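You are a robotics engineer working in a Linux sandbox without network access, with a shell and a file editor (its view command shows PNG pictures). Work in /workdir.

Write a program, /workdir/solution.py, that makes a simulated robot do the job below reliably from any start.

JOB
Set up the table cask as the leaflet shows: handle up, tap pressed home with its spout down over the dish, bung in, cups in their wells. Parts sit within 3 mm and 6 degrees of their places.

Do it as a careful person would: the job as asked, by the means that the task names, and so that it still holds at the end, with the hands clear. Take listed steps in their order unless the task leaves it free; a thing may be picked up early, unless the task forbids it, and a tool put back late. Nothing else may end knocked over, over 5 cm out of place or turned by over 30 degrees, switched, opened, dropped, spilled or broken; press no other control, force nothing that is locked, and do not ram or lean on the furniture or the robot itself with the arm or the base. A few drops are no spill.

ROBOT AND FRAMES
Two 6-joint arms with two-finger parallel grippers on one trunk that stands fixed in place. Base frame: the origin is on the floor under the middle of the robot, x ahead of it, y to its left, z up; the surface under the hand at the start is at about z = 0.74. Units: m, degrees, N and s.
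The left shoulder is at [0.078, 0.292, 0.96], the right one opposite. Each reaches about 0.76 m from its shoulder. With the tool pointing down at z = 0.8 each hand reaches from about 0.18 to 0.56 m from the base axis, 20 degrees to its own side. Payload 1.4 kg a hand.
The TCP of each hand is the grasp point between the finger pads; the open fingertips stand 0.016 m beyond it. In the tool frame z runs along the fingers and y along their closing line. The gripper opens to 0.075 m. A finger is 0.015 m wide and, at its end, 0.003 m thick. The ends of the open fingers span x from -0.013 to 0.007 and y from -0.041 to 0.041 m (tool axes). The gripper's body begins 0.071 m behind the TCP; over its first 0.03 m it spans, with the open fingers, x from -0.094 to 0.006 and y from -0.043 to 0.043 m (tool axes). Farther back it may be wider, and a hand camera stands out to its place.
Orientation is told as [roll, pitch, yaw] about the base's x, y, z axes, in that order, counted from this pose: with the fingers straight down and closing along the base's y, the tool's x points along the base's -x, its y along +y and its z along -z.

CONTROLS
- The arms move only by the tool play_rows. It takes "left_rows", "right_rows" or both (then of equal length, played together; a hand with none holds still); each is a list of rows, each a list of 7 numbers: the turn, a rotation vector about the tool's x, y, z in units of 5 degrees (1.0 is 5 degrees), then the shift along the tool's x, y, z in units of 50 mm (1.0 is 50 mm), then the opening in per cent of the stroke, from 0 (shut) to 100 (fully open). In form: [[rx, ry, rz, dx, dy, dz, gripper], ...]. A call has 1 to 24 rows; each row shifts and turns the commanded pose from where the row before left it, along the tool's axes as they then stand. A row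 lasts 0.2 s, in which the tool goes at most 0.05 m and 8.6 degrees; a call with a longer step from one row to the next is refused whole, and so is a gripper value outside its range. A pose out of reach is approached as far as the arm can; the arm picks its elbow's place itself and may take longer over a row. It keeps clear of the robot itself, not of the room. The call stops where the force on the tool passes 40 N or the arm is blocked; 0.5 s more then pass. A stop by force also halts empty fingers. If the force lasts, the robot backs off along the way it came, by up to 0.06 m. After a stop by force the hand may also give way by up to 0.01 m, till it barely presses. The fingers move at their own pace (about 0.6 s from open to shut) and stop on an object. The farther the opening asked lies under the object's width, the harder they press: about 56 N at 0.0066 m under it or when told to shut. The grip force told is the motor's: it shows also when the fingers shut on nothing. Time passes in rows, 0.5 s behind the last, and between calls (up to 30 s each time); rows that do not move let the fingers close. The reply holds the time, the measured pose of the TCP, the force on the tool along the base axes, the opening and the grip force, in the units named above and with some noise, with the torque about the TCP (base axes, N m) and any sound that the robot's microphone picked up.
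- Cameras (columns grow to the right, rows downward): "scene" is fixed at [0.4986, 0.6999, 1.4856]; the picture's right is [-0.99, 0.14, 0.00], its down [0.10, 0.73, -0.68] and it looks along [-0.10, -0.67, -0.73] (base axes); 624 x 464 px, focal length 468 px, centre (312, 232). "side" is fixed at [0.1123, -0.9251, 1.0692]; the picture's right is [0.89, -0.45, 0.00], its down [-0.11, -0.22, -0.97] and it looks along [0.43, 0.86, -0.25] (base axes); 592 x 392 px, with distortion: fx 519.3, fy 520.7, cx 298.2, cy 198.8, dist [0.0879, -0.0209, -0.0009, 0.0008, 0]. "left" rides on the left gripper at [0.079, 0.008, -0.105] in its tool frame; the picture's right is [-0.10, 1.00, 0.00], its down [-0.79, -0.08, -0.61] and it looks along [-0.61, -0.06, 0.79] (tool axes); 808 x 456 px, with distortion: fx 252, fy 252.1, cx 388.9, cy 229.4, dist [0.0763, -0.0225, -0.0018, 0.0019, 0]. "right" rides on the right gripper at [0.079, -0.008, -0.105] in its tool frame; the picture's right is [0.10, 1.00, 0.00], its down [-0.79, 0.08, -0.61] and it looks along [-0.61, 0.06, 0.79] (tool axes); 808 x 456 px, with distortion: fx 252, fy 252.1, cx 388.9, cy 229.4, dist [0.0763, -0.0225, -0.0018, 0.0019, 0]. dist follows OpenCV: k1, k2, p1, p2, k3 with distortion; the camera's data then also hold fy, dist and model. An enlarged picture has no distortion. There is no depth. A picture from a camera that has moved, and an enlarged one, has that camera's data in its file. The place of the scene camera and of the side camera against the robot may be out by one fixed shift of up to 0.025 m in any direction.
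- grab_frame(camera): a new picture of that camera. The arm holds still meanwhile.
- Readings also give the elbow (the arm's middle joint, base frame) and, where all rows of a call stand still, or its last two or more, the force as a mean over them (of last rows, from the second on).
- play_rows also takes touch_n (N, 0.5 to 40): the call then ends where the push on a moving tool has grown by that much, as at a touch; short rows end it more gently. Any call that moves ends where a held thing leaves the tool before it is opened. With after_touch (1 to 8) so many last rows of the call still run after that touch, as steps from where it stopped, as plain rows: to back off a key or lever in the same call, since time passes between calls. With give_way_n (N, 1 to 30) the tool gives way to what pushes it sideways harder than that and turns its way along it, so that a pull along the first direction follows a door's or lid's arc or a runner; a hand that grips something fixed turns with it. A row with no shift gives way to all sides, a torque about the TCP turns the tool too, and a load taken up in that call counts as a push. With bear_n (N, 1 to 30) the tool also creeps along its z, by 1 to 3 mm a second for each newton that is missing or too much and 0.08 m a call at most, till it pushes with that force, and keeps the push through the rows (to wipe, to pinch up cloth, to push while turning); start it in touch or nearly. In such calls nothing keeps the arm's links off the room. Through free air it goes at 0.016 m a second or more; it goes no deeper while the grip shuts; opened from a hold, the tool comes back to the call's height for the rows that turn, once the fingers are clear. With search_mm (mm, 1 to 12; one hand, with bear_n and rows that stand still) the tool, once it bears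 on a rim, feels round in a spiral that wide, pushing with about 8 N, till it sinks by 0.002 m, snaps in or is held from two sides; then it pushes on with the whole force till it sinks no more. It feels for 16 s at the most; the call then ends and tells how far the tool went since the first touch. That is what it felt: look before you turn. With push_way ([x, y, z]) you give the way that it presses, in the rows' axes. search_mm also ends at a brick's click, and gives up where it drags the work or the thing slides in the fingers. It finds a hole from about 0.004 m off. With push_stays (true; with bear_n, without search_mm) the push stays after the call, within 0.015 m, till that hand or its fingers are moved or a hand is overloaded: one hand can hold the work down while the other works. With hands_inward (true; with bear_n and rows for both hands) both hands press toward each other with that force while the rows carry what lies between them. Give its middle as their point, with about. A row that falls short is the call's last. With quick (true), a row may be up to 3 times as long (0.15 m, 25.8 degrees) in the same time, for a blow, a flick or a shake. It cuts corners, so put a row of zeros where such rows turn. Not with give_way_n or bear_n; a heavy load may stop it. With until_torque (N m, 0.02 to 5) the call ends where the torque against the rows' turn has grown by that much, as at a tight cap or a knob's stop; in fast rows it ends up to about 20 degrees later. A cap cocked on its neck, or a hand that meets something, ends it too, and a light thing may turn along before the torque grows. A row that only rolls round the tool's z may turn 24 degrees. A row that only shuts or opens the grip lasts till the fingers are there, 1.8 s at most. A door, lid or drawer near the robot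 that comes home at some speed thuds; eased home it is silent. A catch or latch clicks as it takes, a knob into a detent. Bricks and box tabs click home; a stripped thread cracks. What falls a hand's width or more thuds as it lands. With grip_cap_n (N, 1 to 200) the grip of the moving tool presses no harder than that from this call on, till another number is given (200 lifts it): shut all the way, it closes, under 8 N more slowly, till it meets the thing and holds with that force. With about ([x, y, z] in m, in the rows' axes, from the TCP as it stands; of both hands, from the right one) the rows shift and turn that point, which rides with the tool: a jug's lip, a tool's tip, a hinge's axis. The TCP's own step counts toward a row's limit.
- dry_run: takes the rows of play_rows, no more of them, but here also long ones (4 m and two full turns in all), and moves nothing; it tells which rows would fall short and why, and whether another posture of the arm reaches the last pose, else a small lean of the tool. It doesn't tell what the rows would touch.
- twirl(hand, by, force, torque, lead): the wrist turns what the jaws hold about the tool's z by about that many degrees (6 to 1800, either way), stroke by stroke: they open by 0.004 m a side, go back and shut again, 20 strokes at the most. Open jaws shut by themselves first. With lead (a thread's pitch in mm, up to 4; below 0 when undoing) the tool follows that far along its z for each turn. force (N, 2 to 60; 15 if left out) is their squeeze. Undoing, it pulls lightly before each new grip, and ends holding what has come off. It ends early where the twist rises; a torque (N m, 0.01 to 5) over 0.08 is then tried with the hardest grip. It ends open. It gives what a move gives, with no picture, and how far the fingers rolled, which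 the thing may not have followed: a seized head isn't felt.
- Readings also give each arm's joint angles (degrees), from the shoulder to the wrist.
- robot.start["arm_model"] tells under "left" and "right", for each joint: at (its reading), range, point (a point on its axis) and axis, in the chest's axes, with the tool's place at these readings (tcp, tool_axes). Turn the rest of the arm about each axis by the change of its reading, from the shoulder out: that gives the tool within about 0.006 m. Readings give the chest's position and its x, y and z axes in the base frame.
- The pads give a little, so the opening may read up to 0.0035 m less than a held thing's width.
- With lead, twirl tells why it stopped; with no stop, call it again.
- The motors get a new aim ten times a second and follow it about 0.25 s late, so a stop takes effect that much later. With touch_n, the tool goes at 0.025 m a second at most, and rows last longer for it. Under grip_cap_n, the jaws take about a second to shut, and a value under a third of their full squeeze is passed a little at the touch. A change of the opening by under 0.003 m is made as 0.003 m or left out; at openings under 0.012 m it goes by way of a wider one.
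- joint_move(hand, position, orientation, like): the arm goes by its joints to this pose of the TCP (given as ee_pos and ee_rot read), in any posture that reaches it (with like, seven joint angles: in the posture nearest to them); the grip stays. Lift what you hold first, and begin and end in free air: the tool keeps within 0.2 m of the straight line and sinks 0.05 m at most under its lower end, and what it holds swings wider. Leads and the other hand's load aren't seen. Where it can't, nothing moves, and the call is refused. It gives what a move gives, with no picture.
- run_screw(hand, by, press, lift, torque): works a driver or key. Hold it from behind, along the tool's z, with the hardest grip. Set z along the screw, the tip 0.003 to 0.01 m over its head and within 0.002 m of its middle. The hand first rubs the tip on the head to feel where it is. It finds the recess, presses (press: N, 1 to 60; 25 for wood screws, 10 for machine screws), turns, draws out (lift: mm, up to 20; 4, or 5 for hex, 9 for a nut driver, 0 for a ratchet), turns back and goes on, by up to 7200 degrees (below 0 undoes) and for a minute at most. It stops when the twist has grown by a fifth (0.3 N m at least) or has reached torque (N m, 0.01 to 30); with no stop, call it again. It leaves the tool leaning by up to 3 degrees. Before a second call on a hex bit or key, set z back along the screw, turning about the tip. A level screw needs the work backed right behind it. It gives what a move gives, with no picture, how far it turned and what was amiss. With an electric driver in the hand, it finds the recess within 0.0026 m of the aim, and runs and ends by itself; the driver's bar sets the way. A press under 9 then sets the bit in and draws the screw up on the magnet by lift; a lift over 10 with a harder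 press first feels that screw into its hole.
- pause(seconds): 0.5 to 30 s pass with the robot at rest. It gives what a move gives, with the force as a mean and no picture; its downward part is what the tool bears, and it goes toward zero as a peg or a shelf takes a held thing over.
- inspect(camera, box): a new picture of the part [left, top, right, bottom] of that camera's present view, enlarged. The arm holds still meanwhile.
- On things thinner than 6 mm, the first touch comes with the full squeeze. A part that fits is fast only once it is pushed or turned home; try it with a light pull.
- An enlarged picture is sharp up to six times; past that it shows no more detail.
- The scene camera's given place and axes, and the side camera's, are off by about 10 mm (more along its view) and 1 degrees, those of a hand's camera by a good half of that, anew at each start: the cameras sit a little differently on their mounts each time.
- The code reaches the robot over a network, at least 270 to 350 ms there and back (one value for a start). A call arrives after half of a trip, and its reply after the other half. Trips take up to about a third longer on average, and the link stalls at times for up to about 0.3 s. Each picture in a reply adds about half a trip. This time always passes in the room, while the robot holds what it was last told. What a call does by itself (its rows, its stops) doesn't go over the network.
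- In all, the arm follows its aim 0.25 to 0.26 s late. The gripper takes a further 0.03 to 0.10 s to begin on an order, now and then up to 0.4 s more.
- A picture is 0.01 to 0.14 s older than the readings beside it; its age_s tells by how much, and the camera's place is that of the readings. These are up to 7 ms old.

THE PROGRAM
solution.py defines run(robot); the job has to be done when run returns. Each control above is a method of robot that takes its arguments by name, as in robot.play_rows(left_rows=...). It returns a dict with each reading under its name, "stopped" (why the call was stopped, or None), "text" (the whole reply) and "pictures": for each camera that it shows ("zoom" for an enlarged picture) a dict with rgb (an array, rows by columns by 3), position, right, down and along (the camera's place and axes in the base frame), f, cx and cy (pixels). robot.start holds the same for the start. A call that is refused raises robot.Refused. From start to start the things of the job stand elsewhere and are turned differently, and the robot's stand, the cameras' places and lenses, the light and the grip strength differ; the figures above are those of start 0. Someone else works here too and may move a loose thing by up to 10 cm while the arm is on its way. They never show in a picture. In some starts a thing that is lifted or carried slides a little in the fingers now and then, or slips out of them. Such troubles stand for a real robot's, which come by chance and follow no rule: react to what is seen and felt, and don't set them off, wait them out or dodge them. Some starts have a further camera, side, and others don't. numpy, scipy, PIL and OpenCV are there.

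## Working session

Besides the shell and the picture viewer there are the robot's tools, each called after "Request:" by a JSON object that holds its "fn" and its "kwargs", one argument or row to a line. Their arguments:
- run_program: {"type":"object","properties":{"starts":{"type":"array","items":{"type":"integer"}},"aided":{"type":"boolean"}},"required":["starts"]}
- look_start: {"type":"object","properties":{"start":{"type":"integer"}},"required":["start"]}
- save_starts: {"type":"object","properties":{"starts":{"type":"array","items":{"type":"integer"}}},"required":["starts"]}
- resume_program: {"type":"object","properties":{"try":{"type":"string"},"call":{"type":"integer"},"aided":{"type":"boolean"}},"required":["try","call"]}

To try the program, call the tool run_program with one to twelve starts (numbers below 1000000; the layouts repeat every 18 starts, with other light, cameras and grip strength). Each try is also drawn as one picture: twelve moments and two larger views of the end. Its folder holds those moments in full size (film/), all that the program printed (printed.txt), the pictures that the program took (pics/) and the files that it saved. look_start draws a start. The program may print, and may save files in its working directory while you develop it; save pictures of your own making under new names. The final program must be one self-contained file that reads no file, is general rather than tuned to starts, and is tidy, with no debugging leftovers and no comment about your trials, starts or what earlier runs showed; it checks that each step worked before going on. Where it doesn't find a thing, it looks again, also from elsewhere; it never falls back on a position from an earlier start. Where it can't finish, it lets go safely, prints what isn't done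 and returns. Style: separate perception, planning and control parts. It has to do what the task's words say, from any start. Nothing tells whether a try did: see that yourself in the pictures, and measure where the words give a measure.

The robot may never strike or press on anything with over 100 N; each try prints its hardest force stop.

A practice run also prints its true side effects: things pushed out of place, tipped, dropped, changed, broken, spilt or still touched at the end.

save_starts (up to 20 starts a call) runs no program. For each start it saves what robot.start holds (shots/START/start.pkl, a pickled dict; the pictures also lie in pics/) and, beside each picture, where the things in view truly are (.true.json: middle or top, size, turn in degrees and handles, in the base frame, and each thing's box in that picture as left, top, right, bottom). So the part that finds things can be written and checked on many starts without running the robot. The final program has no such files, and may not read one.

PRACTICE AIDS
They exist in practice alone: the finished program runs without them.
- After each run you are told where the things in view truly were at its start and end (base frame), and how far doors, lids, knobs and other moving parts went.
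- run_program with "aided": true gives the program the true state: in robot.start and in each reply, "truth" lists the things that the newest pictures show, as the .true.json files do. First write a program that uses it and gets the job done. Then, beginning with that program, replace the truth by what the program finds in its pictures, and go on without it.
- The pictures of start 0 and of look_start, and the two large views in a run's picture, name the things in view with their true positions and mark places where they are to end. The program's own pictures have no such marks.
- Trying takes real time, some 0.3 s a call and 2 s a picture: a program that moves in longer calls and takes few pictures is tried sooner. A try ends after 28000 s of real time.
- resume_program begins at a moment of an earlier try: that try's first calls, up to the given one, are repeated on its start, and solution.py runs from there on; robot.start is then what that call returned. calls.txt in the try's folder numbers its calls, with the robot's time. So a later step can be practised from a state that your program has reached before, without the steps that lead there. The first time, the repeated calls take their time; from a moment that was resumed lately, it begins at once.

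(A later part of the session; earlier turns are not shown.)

```bash
cd /workdir; ls; wc -l src/* dev/*
```

```text
build.py
dev
mont.py
pics
runs
shots
solution.py
src
start0
   113 src/00_head.py
   146 src/05_mesh.py
   136 src/10_shapes.py
   123 src/20_robot.py
   253 src/30_edges.py
   301 src/40_world.py
    92 src/45_eyes.py
   146 src/60_space.py
   121 src/62_grasps.py
   131 src/64_plan.py
   128 src/70_arm.py
    90 src/74_hands.py
    26 dev/aid.py
    62 dev/bundle.py
    67 dev/calib.py
    19 dev/e1.py
    22 dev/e2.py
    22 dev/e3.py
    47 dev/e4.py
    25 dev/e5.py
    24 dev/e6.py
    58 dev/fingerfit.py
    23 dev/jfit.py
    76 dev/kin0.py
    26 dev/kinfit0.py
    68 dev/kinfit1.py
     8 dev/load.py
     0 dev/par.json
    36 dev/plantest.py
    30 dev/roomfit.py
    48 dev/shapes_p.py
    44 dev/x0.py
    25 dev/x1.py
    28 dev/x2.py
    22 dev/x3.py
  2586 total
```

```bash
cd /workdir; cat src/00_head.py src/05_mesh.py src/10_shapes.py
```

```text
"""Set up the table cask as its leaflet shows: saddles, dish, cask, tap, bung, cups.

Parts of this file: geometry, the robot's model, perception, planning, control, the job.
Poses are 4 x 4 matrices; lengths are in metres and angles in radians.
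"""
import functools
import itertools

import cv2
import numpy as np
from scipy.sparse.csgraph import dijkstra
from scipy.spatial import ConvexHull
from scipy.spatial.distance import cdist
from scipy.spatial.transform import Rotation

DEG = np.pi / 180
MM = 0.001
TABLE_Z = 0.74
X, Y, Z = np.eye(3)


# ======================================================================================
# Geometry
# ======================================================================================

def unit(v):
    v = np.asarray(v, float)
    return v / np.maximum(np.linalg.norm(v, axis=-1, keepdims=True), 1e-12)


def norm(v):
    return np.linalg.norm(v, axis=-1)


def turn(vector):
    """Rotation matrix of a rotation vector, or a stack of them."""
    vector = np.array(vector, float)
    return Rotation.from_rotvec(vector.reshape(-1, 3)).as_matrix().reshape(vector.shape + (3,))


def turn_vector(R):
    return Rotation.from_matrix(np.reshape(R, (-1, 3, 3))).as_rotvec().reshape(R.shape[:-1])


def pose(R=np.eye(3), p=(0, 0, 0)):
    T = np.zeros(np.broadcast_shapes(np.shape(R)[:-2], np.shape(p)[:-1]) + (4, 4))
    T[..., :3, :3], T[..., :3, 3], T[..., 3, 3] = R, p, 1
    return T


def shift(*p):
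    return pose(p=np.asarray(p[0] if len(p) == 1 else p))


def spin(axis, angle):
    return pose(turn(np.multiply.outer(angle, axis)))


def inverse(T):
    out = np.zeros_like(T)
    out[..., :3, :3] = np.swapaxes(T[..., :3, :3], -1, -2)
    out[..., :3, 3] = -np.einsum('...ij,...j->...i', out[..., :3, :3], T[..., :3, 3])
    out[..., 3, 3] = 1
    return out


def apply(T, points):
    """Points moved by a pose; a stack of poses gives a stack of copies."""
    origin = T[:3, 3] if T.ndim == 2 else T[..., None, :3, 3]
    return np.asarray(points) @ np.swapaxes(T[..., :3, :3], -1, -2) + origin


def twist_pose(twist):
    """Pose of a small motion [shift, turn]."""
    return pose(turn(twist[3:]), twist[:3])


def pose_twist(T):
    return np.concatenate([T[..., :3, 3], turn_vector(T[..., :3, :3])], -1)


def adjoint(T):
    """Turns a small motion in the frame T into the same motion in the frame that T is given in."""
    R = T[:3, :3]
    return np.block([[R, np.cross(T[:3, 3], R.T).T], [np.zeros((3, 3)), R]])


def spread(shifts, turns):
    """Covariance of a small motion from its standard deviations in millimetres and degrees."""
    return np.diag(np.r_[np.ones(3) * shifts * MM, np.ones(3) * turns * DEG] ** 2)


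def frame(z, y, origin=(0, 0, 0)):
    """Pose with this z axis, whose y axis is as near to y as can be."""
    z = unit(z)
    x = unit(np.cross(y, z))
    return pose(np.stack(np.broadcast_arrays(x, np.cross(z, x), z), -1), origin)


def swing(a, b):
    """The least rotation that takes direction a to direction b."""
    axis = np.cross(a, b)
    if norm(axis) < 1e-9:
        axis = np.cross(a, X if abs(unit(a)[0]) < 0.9 else Y)
    return turn(unit(axis) * angle_between(a, b))


def yaw_of(T):
    return np.arctan2(T[1, 0], T[0, 0])


def angle_between(a, b):
    return np.arccos(np.clip(np.sum(unit(a) * unit(b), -1), -1, 1))


class Mesh:
    """A surface as triangles, which hide things, and lines, which may show as edges.

    Each line has the normals of its two faces. A crease shows whenever one of them faces the
    camera, any other line only where it is on the outline.
    """

    def __init__(self, triangles, ends, normals, crease):
        self.triangles = np.asarray(triangles, float).reshape(-1, 3, 3)
        self.ends = np.asarray(ends, float).reshape(-1, 2, 3)
        self.normals = np.asarray(normals, float).reshape(-1, 2, 3)
        self.crease = np.asarray(crease, bool).ravel()

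    def __add__(self, other):
        return Mesh(*(np.concatenate([a, b]) for a, b in zip(self.arrays(), other.arrays())))

    def arrays(self):
        return self.triangles, self.ends, self.normals, self.crease

    def moved(self, T):
        return Mesh(apply(T, self.triangles), apply(T, self.ends),
                    self.normals @ T[:3, :3].T, self.crease)

    def blank(self):
        """The same surface without lines."""
        return Mesh(self.triangles, [], [], [])


def lathe(profile, sides=32, creases=(), round_=True):
    """Solid turned about z. The profile (radius, height) runs from the bottom to the top."""
    r, z = np.array(profile, float).T * MM
    if round_:
        r = r / (1 - (np.pi / sides) ** 2 / 3)
    a = np.arange(sides) * 2 * np.pi / sides
    mid = a + np.pi / sides
    ring = np.stack([np.outer(r, np.cos(a)), np.outer(r, np.sin(a)), np.outer(z, np.ones(sides))], -1)
    after = np.roll(ring, -1, 1)
    dr, dz = np.diff(r), np.diff(z)
    face = unit(np.stack([np.outer(dz, np.cos(mid)), np.outer(dz, np.sin(mid)),
                          np.outer(-dr * np.cos(np.pi / sides), np.ones(sides))], -1))
    triangles = [np.stack([ring[:-1], after[:-1], after[1:]], 2)[r[:-1] > 0],
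                 np.stack([ring[:-1], after[1:], ring[1:]], 2)[r[1:] > 0]]
    ends = [np.stack([ring[1:-1], after[1:-1]], 2), np.stack([ring[:-1], ring[1:]], 2)]
    normals = [np.stack([face[:-1], face[1:]], 2), np.stack([face, np.roll(face, 1, 1)], 2)]
    crease = np.repeat(np.isin(np.arange(1, len(r) - 1), creases), sides)
    return Mesh(np.concatenate(triangles), np.concatenate(ends), np.concatenate(normals),
                np.r_[crease, np.zeros(face[..., 0].size)])


def rod(start, end, radius, sides=20, creases=(1, 2)):
    """Cylinder between two points; all in millimetres."""
    way = np.subtract(end, start)
    body = lathe([(0, 0), (radius, 0), (radius, norm(way)), (0, norm(way))], sides, creases)
    return body.moved(pose(swing(Z, way), np.array(start) * MM))


def plate(outline, front, back, hub=None):
    """Plate with an anticlockwise outline (x, z) from y = front to y = back, in millimetres.

    The whole outline has to be in sight of the point hub.
    """
    xz = np.array(outline, float) * MM
    hub = xz.mean(0) if hub is None else np.array(hub) * MM
    a, b = (np.c_[xz[:, 0], np.full(len(xz), y * MM), xz[:, 1]] for y in (front, back))
    a2, b2 = np.roll(a, -1, 0), np.roll(b, -1, 0)
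    hub_a, hub_b = (np.tile([hub[0], y * MM, hub[1]], (len(xz), 1)) for y in (front, back))
    side = unit(np.cross(Y, a2 - a))
    flat = np.tile(Y, (len(xz), 1))
    triangles = [(hub_a, a, a2), (hub_b, b2, b), (a, b, b2), (a, b2, a2)]
    ends = [(a, a2), (b, b2), (a, b)]
    normals = [(side, -flat), (side, flat), (side, np.roll(side, 1, 0))]
    crease = np.r_[np.ones(2 * len(xz)), angle_between(*normals[2]) > 25 * DEG]
    return Mesh(*(np.concatenate([np.stack(x, 1) for x in group])
                  for group in (triangles, ends, normals)), crease)


def box(low, high):
    (x0, y0, z0), (x1, y1, z1) = low, high
    return plate([(x0, z0), (x1, z0), (x1, z1), (x0, z1)], y0, y1)


def mark(outline, height):
    """Closed line (x, y) on a level face, such as the rim of a well; in millimetres."""
    a = np.c_[np.array(outline, float), np.full(len(outline), height)] * MM
    return Mesh([], np.stack([a, np.roll(a, -1, 0)], 1), np.tile(Z, (len(a), 2, 1)), np.ones(len(a)))


def circle(x, y, radius, sides=32):
    a = np.arange(sides) * 2 * np.pi / sides
    return np.c_[np.cos(a), np.sin(a)] * radius / (1 - (np.pi / sides) ** 2 / 3) + [x, y]


def rectangle(x, y, length, width):
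    return np.array([(-1, -1), (1, -1), (1, 1), (-1, 1)]) * [length / 2, width / 2] + [x, y]


def loft(sections):
    """Solid through level, anticlockwise sections of equal corner count, from the bottom up."""
    ring = np.array(sections, float) * MM
    after = np.roll(ring, -1, 1)
    face = unit(np.cross(after[1:] - ring[:-1], ring[1:] - after[:-1]))
    low, high = (np.broadcast_to(r.mean(0), r.shape) for r in (ring[0], ring[-1]))
    triangles = [(ring[:-1], after[:-1], after[1:]), (ring[:-1], after[1:], ring[1:]),
                 (low, after[0], ring[0]), (high, ring[-1], after[-1])]
    ends = [(ring[:-1], ring[1:]), (ring[-1], after[-1])]
    normals = [(face, np.roll(face, 1, 1)), (face[-1], np.broadcast_to(Z, face[-1].shape))]
    triangles, ends, normals = (np.concatenate([np.stack(x, -2).reshape(-1, len(x), 3) for x in group])
                                for group in (triangles, ends, normals))
    return Mesh(triangles, ends, normals, np.zeros(len(ends)))


BEVELS = unit([v for v in itertools.product((-1, 0, 1), repeat=3) if any(v)])


class Solid:
    """Convex piece around some corners, kept as planes for quick distances."""

    def __init__(self, corners):
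        corners = np.reshape(corners, (-1, 3))
        faces = ConvexHull(corners).equations[:, :3]
        self.normals = unit(np.unique(np.round(np.r_[faces, BEVELS], 2), axis=0)).astype(np.float32)
        self.offsets = (corners @ self.normals.T).max(0).astype(np.float32)
        self.middle = ((corners.min(0) + corners.max(0)) / 2).astype(np.float32)
        self.half = (np.ptp(corners, axis=0) / 2).astype(np.float32)

    def box_distance(self, points):
        """Never more than the distance, and quicker."""
        out = abs(points - self.middle) - self.half
        return np.maximum(np.maximum(out[..., 0], out[..., 1]), out[..., 2])

    def distance(self, points):
        return (points @ self.normals.T - self.offsets).max(-1)


def surface_points(mesh, cell):
    """About one point in each cell of a grid that the mesh passes through, extremes preferred."""
    points = []
    for corners in mesh.triangles:
        steps = np.linspace(0, 1, 2 + int(2 * norm(corners - np.roll(corners, 1, 0)).max() / cell))
        a, b = (g.ravel() for g in np.meshgrid(steps, steps))
        points.append(np.c_[a, (1 - a) * b, (1 - a) * (1 - b)] @ corners)
    points = np.concatenate(points)
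    points = points[np.argsort(-norm(points - (points.min(0) + points.max(0)) / 2))]
    return points[np.unique(np.floor(points / cell), axis=0, return_index=True)[1]]


# ======================================================================================
# The kit: shapes of its parts (in millimetres) and where the leaflet puts them
# ======================================================================================

class Kind:
    """What all things of one kind have in common.

    pieces are meshes whose hulls make up the solid. rests are the poses in which the thing can
    lie on a level face at height zero, and stands those in which it may be put down. copies is how
    many turns about its z leave it the same.
    """

    def __init__(self, name, mesh, pieces=None, rests=(np.eye(4),), stands=None, copies=1, mass=0.0):
        self.name, self.mesh, self.mass = name, mesh, mass
        self.rests, self.stands = rests, stands or rests
        self.solids = [Solid(piece.triangles) for piece in pieces or [mesh]]
        self.round = copies > 2
        self.same = spin(Z, np.arange(copies) * 2 * np.pi / copies)
        corners = mesh.triangles.reshape(-1, 3)
        self.middle = (corners.min(0) + corners.max(0)) / 2
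        self.radius = norm(corners - self.middle).max()
        self.points = surface_points(mesh, np.clip(self.radius / 4, 6 * MM, 18 * MM))


def lying(mesh, up):
    """The rest of a mesh on that face of its hull whose inner normal is nearest to up."""
    faces = ConvexHull(mesh.triangles.reshape(-1, 3)).equations
    face = faces[np.argmin(faces[:, :3] @ unit(up))]
    return shift(0, 0, -face[3]) @ pose(swing(-face[:3], Z))


PLINTH_TOP = 24
WELL_DEPTH = 10
CUP_WELLS = [(98, 50), (-98, 50), (98, -40), (-98, -40)]
DISH_WELL = (0, -73)
SLOTS = [(0, 77), (0, -7)]
RACK_TOP = 17
RACK_SLOTS = [(0, 30), (0, -30)]
BLOCK_TOP = 20
BLOCK_HOLES = [(-30, 0, 5.8), (30, 0, 6.7)]


def plinth_kind():
    body = box((-130, -110, 0), (130, 110, PLINTH_TOP))
    rims = [circle(*well, 18.85) for well in CUP_WELLS] + [circle(*DISH_WELL, 24.9)]
    rims += [rectangle(*slot, 70.3, 12.4) for slot in SLOTS]
    return Kind('plinth', sum((mark(rim, PLINTH_TOP) for rim in rims), body))


def block_kind():
    body = box((-60, -30, 0), (60, 30, BLOCK_TOP))
    return Kind('tap block', sum((mark(circle(*hole), BLOCK_TOP) for hole in BLOCK_HOLES), body))


def saddle_kind():
    """The origin is in the middle of the shoulders; the tenon points down."""
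    def both_sides(half):
        return half + [(-x, z) for x, z in half[::-1]]

    horn = [(44, 29.8), (54, 73.7), (44, 73.7), (14, 43.8)]
    foot = [(50, 0), (50, 11.7), (44, 29.8)]
    mesh = plate(both_sides([(35, -10), (35, 0)] + foot + horn[1:]), -5.8, 5.8, hub=(0, 5))
    pieces = [both_sides(foot + horn[-1:]), horn, both_sides(horn)[4:], both_sides([(35, -10), (35, 0)])]
    return Kind('saddle', mesh, [plate(piece, -6, 6) for piece in pieces],
                [lying(mesh, Y), lying(mesh, Z)], [lying(mesh, Z)], copies=2, mass=0.04)


def cask_kind():
    """The origin is in the middle of the blind head; z points to the tap, y to the handle."""
    low = [(43.9, 0), (44.7, 1.75), (46.9, 14), (49.9, 32), (51.7, 50), (52.4, 58)]
    staves = low + [(51.85, 70)] + [(r, 140 - z) for r, z in low[::-1]]
    body = lathe([(0, 2), (38, 2), (38, 0)] + staves + [(38, 140), (38, 138), (0, 138)], 20,
                 (2, 4, 5, 7, 8, 10, 11, 13, 14, 16), round_=False)
    tap_boss = rod((0, -20, 137), (0, -20, 152), 12, 24, (2,)) + mark(circle(0, -20, 5.8, 20), 152)
    bung_boss = rod((0, 0, 40), (0, 0, 63), 12, 24, (2,)) + mark(circle(0, 0, 6.4, 20), 63)
    handle = [rod((0, 82, 70), (0, 82, 114), 7.8)]
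    handle += [rod((0, 40, z), (0, 77, z), 2.75, 12, ()) for z in (62, 122)]
    handle += [rod((0, 77, z), (0, 82, end), 2.75, 8, ()).blank() for z, end in ((62, 70), (122, 114))]
    pieces = [body, tap_boss, bung_boss.moved(shift(0, 0, 32 * MM) @ spin(X, -90 * DEG))] + handle
    mesh = sum(pieces[1:], body)
    rests = [np.eye(4)] + [shift(0, 0, 52 * MM) @ pose(swing(up, Z)) for up in (Y, X - Y / 3, -X - Y / 3)]
    return Kind('cask', mesh, pieces, rests, rests[:1], mass=0.3)


def tap_kind():
    """The origin is at the shoulder; z points to the front, y to the key."""
    key = plate([(11.8, 27), (11.8, 29), (10.6, 30.1), (-10.6, 30.1), (-11.8, 29), (-11.8, 27),
                 (-10.6, 25.8), (10.6, 25.8)], 14.3, 22.7)
    key.crease[:] = False
    barrel = lathe([(0, -11), (3.95, -11), (5.46, -9.5), (5.46, 0), (8.95, 0), (8.95, 38), (7, 40), (0, 40)],
                   24, (1, 3, 4, 6))
    rest = [rod((0, 0, 28), (0, -24, 28), 4, 16), rod((0, 0, 28), (0, 15.3, 28), 3.5, 16), key]
    mesh = sum(rest, barrel)
    pieces = [rod((0, 0, -11), (0, 0, 0), 5.5, 12), rod((0, 0, 0), (0, 0, 40), 9, 12)] + rest
    sides = [shift(0, 0, 9 * MM) @ pose(swing((x, 0.2, 0), Z)) for x in (0.98, -0.98)]
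    return Kind('tap', mesh, pieces, sides + [lying(mesh, -Z)], sides, mass=0.06)


def turned_kind(name, profile, creases, side, mass, pieces=None):
    mesh = lathe(profile, 32, creases)
    rests = [lying(mesh, up) for up in (Z, -Z, side)]
    return Kind(name, mesh, pieces or [lathe(profile, 16)], rests, rests[:1], 24, mass)


def leaflet_kind():
    """The origin is in the middle of the sheet's foot; the sheet leans back towards x."""
    sheet = box((0, -205, 0), (3, 205, 325)).moved(spin(Y, 32 * DEG))
    return Kind('leaflet', sheet, [sheet + box((0, -205, 0), (190, 205, 3))])


PLINTH = plinth_kind()
RACK = Kind('saddle rack', box((-60, -55, 0), (60, 55, RACK_TOP)), copies=2)
BLOCK = block_kind()
LEAFLET = leaflet_kind()
SADDLE = saddle_kind()
CASK = cask_kind()
TAP = tap_kind()
DISH = turned_kind('dish', [(0, 0), (24, 0), (24, 22), (20.8, 22), (20.8, 3), (0, 3)], (1, 2, 3), X, 0.03)
CUP = turned_kind('cup', [(0, 0), (17.1, 0), (18.15, 17), (20.2, 33), (22, 46), (18.9, 46), (15, 4), (0, 4)],
                  (1, 4, 5), (1, 0, 0.1), 0.03)
BUNG = turned_kind('bung', [(0, 0), (4.85, 0), (6.25, 1.4), (6.25, 11), (11, 11), (11, 27), (9, 29), (0, 29)],
                   (1, 3, 4, 5, 6), X, 0.01, [rod((0, 0, 0), (0, 0, 11), 6.25), rod((0, 0, 11), (0, 0, 29), 11)])


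def at(*millimetres):
    return shift(np.array(millimetres) * MM)


SADDLE_SEATS = [at(*slot, PLINTH_TOP) for slot in SLOTS]
DISH_SEAT = at(*DISH_WELL, PLINTH_TOP - WELL_DEPTH)
CUP_SEATS = [at(*well, PLINTH_TOP - WELL_DEPTH) for well in CUP_WELLS]
CASK_SEAT = at(0, 105, PLINTH_TOP + 100) @ spin(X, 90 * DEG)
TAP_SEAT = at(0, -20, 152)
BUNG_SEAT = at(0, 52, 32) @ spin(X, -90 * DEG)
```

```bash
cd /workdir; cat src/20_robot.py src/30_edges.py
```

```text
# ======================================================================================
# The robot's model
# ======================================================================================

JOINT_AXES = np.array([Z, Y, Y, Y, X, Z])
JOINT_STEPS = np.array([(0, 0, 0), (20, 0, 0), (0, 0, 264), (-60, 0, 245), (0, 0, 74), (0, 0, 0)]) * MM
TOOL_STEP = at(44, 0, 166.3)
JOINT_LOW = np.array([-140, -86, 19, -87, -87, -117]) * DEG
JOINT_HIGH = np.array([140, 116, 173, 87, 87, 117]) * DEG
LINK_MASSES = [(1, 1.24, (0, 0, 0.13)), (2, 0.85, (-0.054, 0, 0.12)), (3, 0.46, (0, 0, 0.054)),
               (4, 0.35, (0.03, 0, 0)), (5, 0.6, (0, 0, 0.07))]
GRAVITY = -9.81 * Z
STROKE = 75 * MM
FINGERTIP = 15 * MM


def link_frames(q):
    """Frames of the six links and of the tool, from the arm's base; q may be a stack."""
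    frames = [np.eye(4)]
    for axis, step, angle in zip(JOINT_AXES, JOINT_STEPS, np.moveaxis(q, -1, 0)):
        frames.append(frames[-1] @ pose(turn(np.multiply.outer(angle, axis)), step))
    return np.stack(frames[1:] + [frames[-1] @ TOOL_STEP], -3)


def joint_angles(tool):
    """Joint angles, elbow up, for a tool pose from the arm's base; NaN where it is too far."""
    R = tool[..., :3, :3]
    wrist = tool[..., :3, 3] - R @ TOOL_STEP[:3, 3]
    heading = np.arctan2(wrist[..., 1], wrist[..., 0])
    M = turn(np.multiply.outer(-heading, Z)) @ R
    pitch = np.arctan2(M[..., 0, 2], M[..., 2, 2]) % (2 * np.pi)
    upper, fore, short = norm(JOINT_STEPS[2:5])
    out = norm(wrist[..., :2]) - JOINT_STEPS[1, 0] - short * np.sin(pitch)
    up = wrist[..., 2] - short * np.cos(pitch)
    cosine = (out ** 2 + up ** 2 - upper ** 2 - fore ** 2) / (2 * upper * fore)
    bend = np.arccos(np.where(abs(cosine) <= 1, cosine, np.nan))
    shoulder = np.arctan2(out, up) - np.arctan2(fore * np.sin(bend), upper + fore * np.cos(bend))
    elbow = bend + np.arctan2(-JOINT_STEPS[3, 0], JOINT_STEPS[3, 2])
    return np.stack([heading, shoulder, elbow, pitch - shoulder - elbow,
                     -np.arcsin(np.clip(M[..., 1, 2], -1, 1)), np.arctan2(M[..., 1, 0], M[..., 1, 1])], -1)


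def jacobian(frames, point):
    """Shift of a point of the hand and turn of the hand for each joint, in the frames' axes."""
    axes = np.einsum('...jab,jb->...ja', frames[..., :6, :3, :3], JOINT_AXES)
    levers = np.asarray(point)[..., None, :] - frames[..., :6, :3, 3]
    return np.swapaxes(np.concatenate([np.cross(axes, levers), axes], -1), -1, -2)


def joint_torques(frames, point, force):
    """Torques that a force on a point of the hand puts on the joints."""
    return np.einsum('...ij,...i->...j', jacobian(frames, point)[..., :3, :], force)


def own_weight(frames):
    torques = 0
    for link, mass, centre in LINK_MASSES:
        point = frames[..., link, :3, :3] @ centre + frames[..., link, :3, 3]
        torques = torques + joint_torques(frames, point, mass * GRAVITY) * (np.arange(6) <= link)
    return torques


def sag(torques):
    """How far the links hang beyond their motors' readings under these torques."""
    return (torques * [0, 0.04, 0, 0.32, 0.24, 0] + np.tanh(torques / 0.1) * [0, 0, 0, 0.1, 0.17, 0]) * DEG


# A finger's sections in the tool's frame: z, its x range, its y range beyond half the opening.
FINGER = np.array([(-66, -94, 7, 4, 24), (-58, -94, 7, 4, 24), (-51.7, -75, 6.7, 3.3, 23.8),
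                   (-43.3, -56.5, 6.5, 2.8, 20.7), (-12, -29.3, 6.5, 0.8, 7.5),
                   (5, -14, 6.3, 0, 4.5), (14.9, -4.2, 6.4, 0, 2.7)])
CARRIAGE = box((-94, -48, -87), (7, 48, -58)).blank()


def finger_mesh(opening, sections=FINGER):
    """Both fingers, with a crease along the inner edge that faces the hand's camera."""
    half = opening / 2 / MM
    meshes = []
    for side, crease in ((1, 1), (-1, 2)):
        rings = []
        for z, x0, x1, inner, outer in sections:
            y0, y1 = sorted([side * (half + inner), side * (half + outer)])
            rings.append([(x0, y0, z), (x1, y0, z), (x1, y1, z), (x0, y1, z)])
        meshes.append(loft(rings))
        meshes[-1].crease[crease:-4:4] = True
    return meshes[0] + meshes[1]


def finger_points():
    """Points on the faces of each finger of a shut hand."""
    points = []
    for z in (15, 11, 6, 1, -5, -11, -17, -23, -30, -37, -44, -51, -58):
        x0, x1, inner, outer = (np.interp(z, FINGER[:, 0], column) for column in FINGER.T[1:])
        count = 2 + int((x1 - x0) / (6 + (15 - z) / 20))
        points += [(x, y, z) for x in np.linspace(x0, x1, count) for y in (inner, outer)]
    return {side: np.array(points) * [MM, side * MM, MM] for side in (1, -1)}


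FINGER_POINTS = finger_points()

# Balls (x, y, z, radius) that cover the arm, for each of its frames.
ARM_BALLS = {
    1: [(0, 0, z, 48 if z in (0, 264) else 38) for z in range(0, 265, 44)],
    2: [(-35, 0, 20, 42)] + [(-60, 0, z, 36) for z in range(45, 246, 40)],
    3: [(0, 0, 0, 44), (-57, 0, 74, 40), (-30, 0, 45, 36), (25, 0, 55, 28)],
    4: [(0, 0, 0, 38), (0, 0, 30, 35)],
    6: [(-44, 0, -105, 35), (-88, 0, -100, 22), (88, 0, -117, 26)]
       + [(x, 0, -118, 11) for x in (0, 20, 40, 60)]
       + [(x, y, -75, 15) for x in (-84, -58, -30, -4) for y in (-37, -13, 13, 37)],
}
ARM_BALLS = {link: np.array(balls) * MM for link, balls in ARM_BALLS.items()}
BALL_RADII = np.concatenate([balls[:, 3] for balls in ARM_BALLS.values()])
BALL_LINKS = np.array([link for link, balls in ARM_BALLS.items() for _ in balls])
SLAB = box((-90, -450, 790), (170, 450, 856))
TRUNK = Kind('trunk', SLAB, [SLAB, rod((0, 0, 800), (0, 0, 1700), 45, 12)]
             + [rod((60, y, 800), (60, y, 890), 55, 12) for y in (-300, 300)])


def ball_centres(frames):
    return np.concatenate([apply(frames[..., link, :, :], balls[:, :3])
                           for link, balls in ARM_BALLS.items()], -2)


# ======================================================================================
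# Perception: fitting a mesh to the edges in one picture
# ======================================================================================

EDGE_NOISE = 0.12
EDGE_CLEAR = 0.25
EDGE_WAYS = 8


class Picture:
    """An undistorted picture with its lens data; points are in the camera's frame."""

    def __init__(self, data):
        self.rgb = data['rgb']
        self.f = float(data['f'])
        self.centre = np.array([data['cx'], data['cy']]) - 0.5
        self.size = np.array(self.rgb.shape[1::-1])
        self.told = pose(np.c_[data['right'], data['down'], data['along']], data['position'])
        self.levels = {}
        self.gaps = None

    def project(self, points):
        return points[..., :2] / np.maximum(points[..., 2:], 1e-4) * self.f + self.centre

    def ray(self, pixels):
        xy = (np.asarray(pixels, float) - self.centre) / self.f
        return np.concatenate([xy, np.ones_like(xy[..., :1])], -1)

    def holds(self, pixels, margin=0):
        return np.all((pixels >= margin) & (pixels <= self.size - 1 - margin), -1)

    def smooth(self, sigma):
        """Blurred picture on a scale that gives edges in the shade their due weight."""
        if sigma not in self.levels:
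            blurred = cv2.GaussianBlur(self.rgb.astype(np.float32), (0, 0), sigma)
            self.levels[sigma] = 2 * np.sqrt(blurred + 12)
        return self.levels[sigma]

    def edge_gaps(self):
        """Distance of each pixel from a faint and from a clear edge, for each edge direction."""
        if self.gaps is None:
            image = self.smooth(1.2)
            gx, gy = (cv2.Sobel(image, cv2.CV_32F, k, 1 - k, scale=1 / 8) for k in (1, 0))
            xx, yy, xy = (gx * gx).sum(-1), (gy * gy).sum(-1), (gx * gy).sum(-1)
            way = 0.5 * np.arctan2(2 * xy, xx - yy)
            strength = np.sqrt(np.hypot(xx - yy, 2 * xy))
            dx, dy = ((strength * trig(way) * 1000).astype(np.int16) for trig in (np.cos, np.sin))
            thin = cv2.Canny(dx, dy, 150, 300, L2gradient=True) > 0
            self.gaps = np.empty((EDGE_WAYS, *thin.shape, 2), np.float32)
            for k in range(EDGE_WAYS):
                fits = thin & (np.cos(2 * (way - k * np.pi / EDGE_WAYS)) > np.cos(2 * 22 * DEG))
                for level, edges in enumerate((fits, fits & (strength > 0.6))):
                    self.gaps[k, ..., level] = cv2.distanceTransform(
                        (~edges).astype(np.uint8), cv2.DIST_L2, 3)
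        return self.gaps


def lookup(image, pixels):
    flat = np.asarray(pixels, np.float32).reshape(len(pixels), -1, 2)
    values = cv2.remap(image, flat, None, cv2.INTER_LINEAR, borderMode=cv2.BORDER_REPLICATE)
    return values.reshape(pixels.shape[:-1] + image.shape[2:])


class Screen:
    """What stands before a camera: triangles and balls, in the camera's frame."""

    def __init__(self, triangles=(), balls=()):
        triangles = np.reshape(triangles, (-1, 3, 3))
        a, b, c = triangles[:, 0], triangles[:, 1], triangles[:, 2]
        cones = np.stack([np.cross(b, c), np.cross(c, a), np.cross(a, b)], 1)
        volume = np.sum(cones[:, 0] * a, -1)
        facing = volume < -1e-14
        self.cones = (cones[facing] / volume[facing, None, None]).astype(np.float32)
        self.balls = np.reshape(balls, (-1, 4))

    def hides(self, points):
        hidden = np.zeros(len(points), bool)
        if not len(points):
            return hidden
        distance = norm(points)
        if len(self.cones):
            near = (points * (1 - 0.7 * MM / distance)[:, None]).astype(np.float32)
            a, b, c = (self.cones[:, k] @ near.T for k in range(3))
            hidden |= np.any((np.minimum(np.minimum(a, b), c) > 0) & (a + b + c > 1), 0)
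        if len(self.balls):
            along = self.balls[:, :3] @ (points / distance[:, None]).T
            aside = np.sum(self.balls[:, :3] ** 2, -1)[:, None] - along ** 2
            hidden |= np.any((aside < self.balls[:, 3:] ** 2) & (along > 0) & (along < distance), 0)
        return hidden


class Outline:
    """Evenly spread points on those edges of a mesh that a camera sees.

    T is the mesh's pose in the camera's frame. slope tells how each point's pixel moves with a
    small motion [shift, turn] of the mesh in its own frame.
    """

    def __init__(self, mesh, T, picture, screen=None, count=260):
        ends = apply(T, mesh.ends)
        facing = np.einsum('eij,ej->ei', mesh.normals @ T[:3, :3].T, ends.mean(1)) < 0
        shows = np.where(mesh.crease, facing.any(1), facing[:, 0] != facing[:, 1])
        lines = np.flatnonzero(shows & (ends[..., 2].min(1) > 0.02))
        pixels = picture.project(ends[lines])
        way = pixels[:, 1] - pixels[:, 0]
        total = np.r_[0, np.cumsum(norm(way))]
        own = Screen(apply(T, mesh.triangles))
        spacing = max(total[-1] / count, 1.5)
        for again in (True, False):
            at = np.arange(spacing / 2, total[-1], spacing)
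            k = np.searchsorted(total, at) - 1
            part = (at - total[k]) / (total[k + 1] - total[k])
            points = ends[lines[k], 0] + (ends[lines[k], 1] - ends[lines[k], 0]) * part[:, None]
            keep = ~own.hides(points)
            unhidden = max(keep.sum(), 1)
            keep &= picture.holds(picture.project(points), 3)
            if screen is not None:
                keep[keep] = ~screen.hides(points[keep])
            if not again or keep.sum() > count / 2 or spacing < 2:
                break
            spacing = max(1.5, spacing * max(keep.sum() / count, 0.2))
        self.share = keep.sum() / unhidden
        self.length = keep.sum() * spacing
        self.line, self.part = lines[k[keep]], part[keep]
        self.rim = facing[self.line, 0] != facing[self.line, 1]
        self.points = points[keep]
        self.local = apply(inverse(T), self.points)
        self.pixels = picture.project(self.points)
        self.along = unit(way[k[keep]])
        self.across = self.along[:, ::-1] * [1, -1]
        depth = self.points[:, 2, None, None]
        lens = np.concatenate([np.broadcast_to(np.eye(2), (len(depth), 2, 2)),
                               -self.points[:, :2, None] / depth], 2) * picture.f / depth
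        moved = lens @ T[:3, :3]
        self.slope = np.concatenate([moved, np.cross(self.local[:, None], moved)], 2)
        self.slope_across = np.einsum('ni,nij->nj', self.across, self.slope)

    def __len__(self):
        return len(self.points)


def edge_peaks(picture, outline, reach, keep=4):
    """Offsets and strengths of the clearest edges across each outline point."""
    steps = np.arange(-reach - 2, reach + 3)
    grid = (outline.pixels[:, None, None] + steps[:, None, None] * outline.across[:, None, None]
            + np.array([-2, 0, 2])[:, None] * outline.along[:, None, None])
    values = lookup(picture.smooth(0.9), grid)
    profile = values.mean(2)
    across = norm(profile[:, 2:] - profile[:, :-2]) / 2
    along = norm(values[:, 1:-1, 2] - values[:, 1:-1, 0]) / 4
    left, mid, right = across[:, :-2], across[:, 1:-1], across[:, 2:]
    peak = (mid >= left) & (mid > right) & (mid > 1.5 * along[:, 1:-1])
    offset = steps[2:-2] + 0.5 * (right - left) / np.maximum(2 * mid - left - right, 1e-6)
    strength = np.where(peak, np.clip(mid - EDGE_NOISE, 0, None), 0)
    strength = strength / (strength + EDGE_CLEAR)
    best = np.argsort(-strength * np.exp(-0.5 * (steps[2:-2] / (reach + 1)) ** 2), 1)[:, :keep]
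    return (np.where(np.take_along_axis(peak, best, 1), np.take_along_axis(offset, best, 1), 0),
            np.take_along_axis(strength, best, 1))


def root_of(cov):
    values, vectors = np.linalg.eigh(cov)
    return vectors * np.sqrt(np.clip(values, 0, None))


def rough_motions(picture, outline, cov, rng):
    """The few motions, likely under cov, that best lay the outline on the picture's edges."""
    root = root_of(cov)
    pick = np.unique(np.linspace(0, len(outline) - 1, 90).astype(int))
    slope = outline.slope[pick] @ root
    sway, axes = np.linalg.eigh(np.einsum('nki,nkj->ij', slope, slope) / len(pick))
    sway = np.sqrt(np.clip(sway, 1e-9, None))
    if sway[-1] < 1.2:
        return [np.zeros(6)]
    slope = (slope @ axes).reshape(-1, 6).T.astype(np.float32)
    across = outline.across[pick]
    way = np.round(np.arctan2(across[:, 1], across[:, 0]) * EDGE_WAYS / np.pi).astype(int) % EDGE_WAYS
    gaps = picture.edge_gaps()

    def scores(draws, slack):
        pixels = outline.pixels[pick] + (draws.astype(np.float32) @ slope).reshape(len(draws), -1, 2)
        inside = picture.holds(pixels)
        u, v = np.moveaxis(np.round(pixels * inside[..., None]).astype(int), -1, 0)
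        near = np.clip(1 - gaps[way, v, u] / slack, 0, 1).mean(-1)
        return np.where(inside, near, 0.15).mean(1) - 0.004 * np.sum(draws ** 2, 1)

    slack = max(3.0, min(0.5 * sway[-1], 0.12 * norm(outline.pixels.std(0))), 0.12 * sway[-1])
    draws = rng.normal(size=(5000, 6)) * np.where(sway > slack / 3, 1.4, 0)
    draws[0] = 0
    while True:
        order = np.argsort(-scores(draws, slack))[:600]
        seeds = []
        for draw in draws[order]:
            if not seeds or norm((np.array(seeds) - draw) * sway).min() > slack:
                seeds.append(draw)
                if len(seeds) == 16:
                    break
        if slack <= 3:
            return [root @ axes @ seed for seed in seeds[:3]]
        spread = np.minimum(0.5 * slack / sway, 0.6)
        draws = np.concatenate([seeds, np.repeat(seeds, 120, 0)
                                + rng.normal(size=(120 * len(seeds), 6)) * spread])
        slack = max(3.0, slack * 0.6)


class Fit:
    """A mesh's pose in a camera's frame, drawn from a guess on to the picture's edges.

    match is the share of the outline that lies on edges. weight and pull are what the edges alone
    say about a further small motion d: weight @ d = pull.
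    """

    def __init__(self, mesh, picture, guess, cov, screen, motion):
        self.T = guess @ twist_pose(motion)
        self.match = self.merit = 0
        stiffness = np.linalg.inv(cov + np.diag([1e-10] * 3 + [1e-8] * 3))
        for reach, widths in ((8, (4, 3, 2, 1.5)), (5, (2, 1.5, 1)), (3, (1.2, 1))):
            self.outline = outline = Outline(mesh, self.T, picture, screen)
            if len(outline) < 12:
                return
            offset, strength = edge_peaks(picture, outline, reach)
            J = outline.slope_across
            noise = np.hypot(0.45, 0.1 * MM * picture.f / np.median(outline.points[:, 2]))
            trust = min(1, min(40, outline.length / 12) / len(outline)) / noise ** 2
            away = pose_twist(inverse(guess) @ self.T)
            step = np.zeros(6)
            for width in widths:
                miss = offset - (J @ step)[:, None]
                odds = strength * np.exp(-0.5 * (miss / (width * max(1, noise))) ** 2)
                k = np.arange(len(J)), odds.argmax(1)
                w = odds[k] / (odds[k] + 0.2) * trust
                self.weight = (J.T * w) @ J
                self.pull = (J.T * w) @ offset[k]
                step = np.linalg.solve(self.weight + stiffness, self.pull - stiffness @ away)
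            self.T = self.T @ twist_pose(step)
            self.pull = self.pull - self.weight @ step
        self.support = odds[k]
        self.miss = offset[k] - J @ step
        self.match = float(np.mean(odds[k] > 0.15))
        self.surprise = float((away + step) @ stiffness @ (away + step))
        self.merit = float(odds[k].mean()) - 0.004 * self.surprise


def fit_mesh(mesh, picture, guess, cov, screen, rng):
    """The best Fit near the guess, or None where too little of the mesh is in sight."""
    outline = Outline(mesh, guess, picture, screen)
    if len(outline) < 12:
        return None
    fits = [Fit(mesh, picture, guess, cov, screen, motion)
            for motion in rough_motions(picture, outline, cov, rng)]
    return max((fit for fit in fits if fit.match), key=lambda fit: fit.merit, default=None)
```

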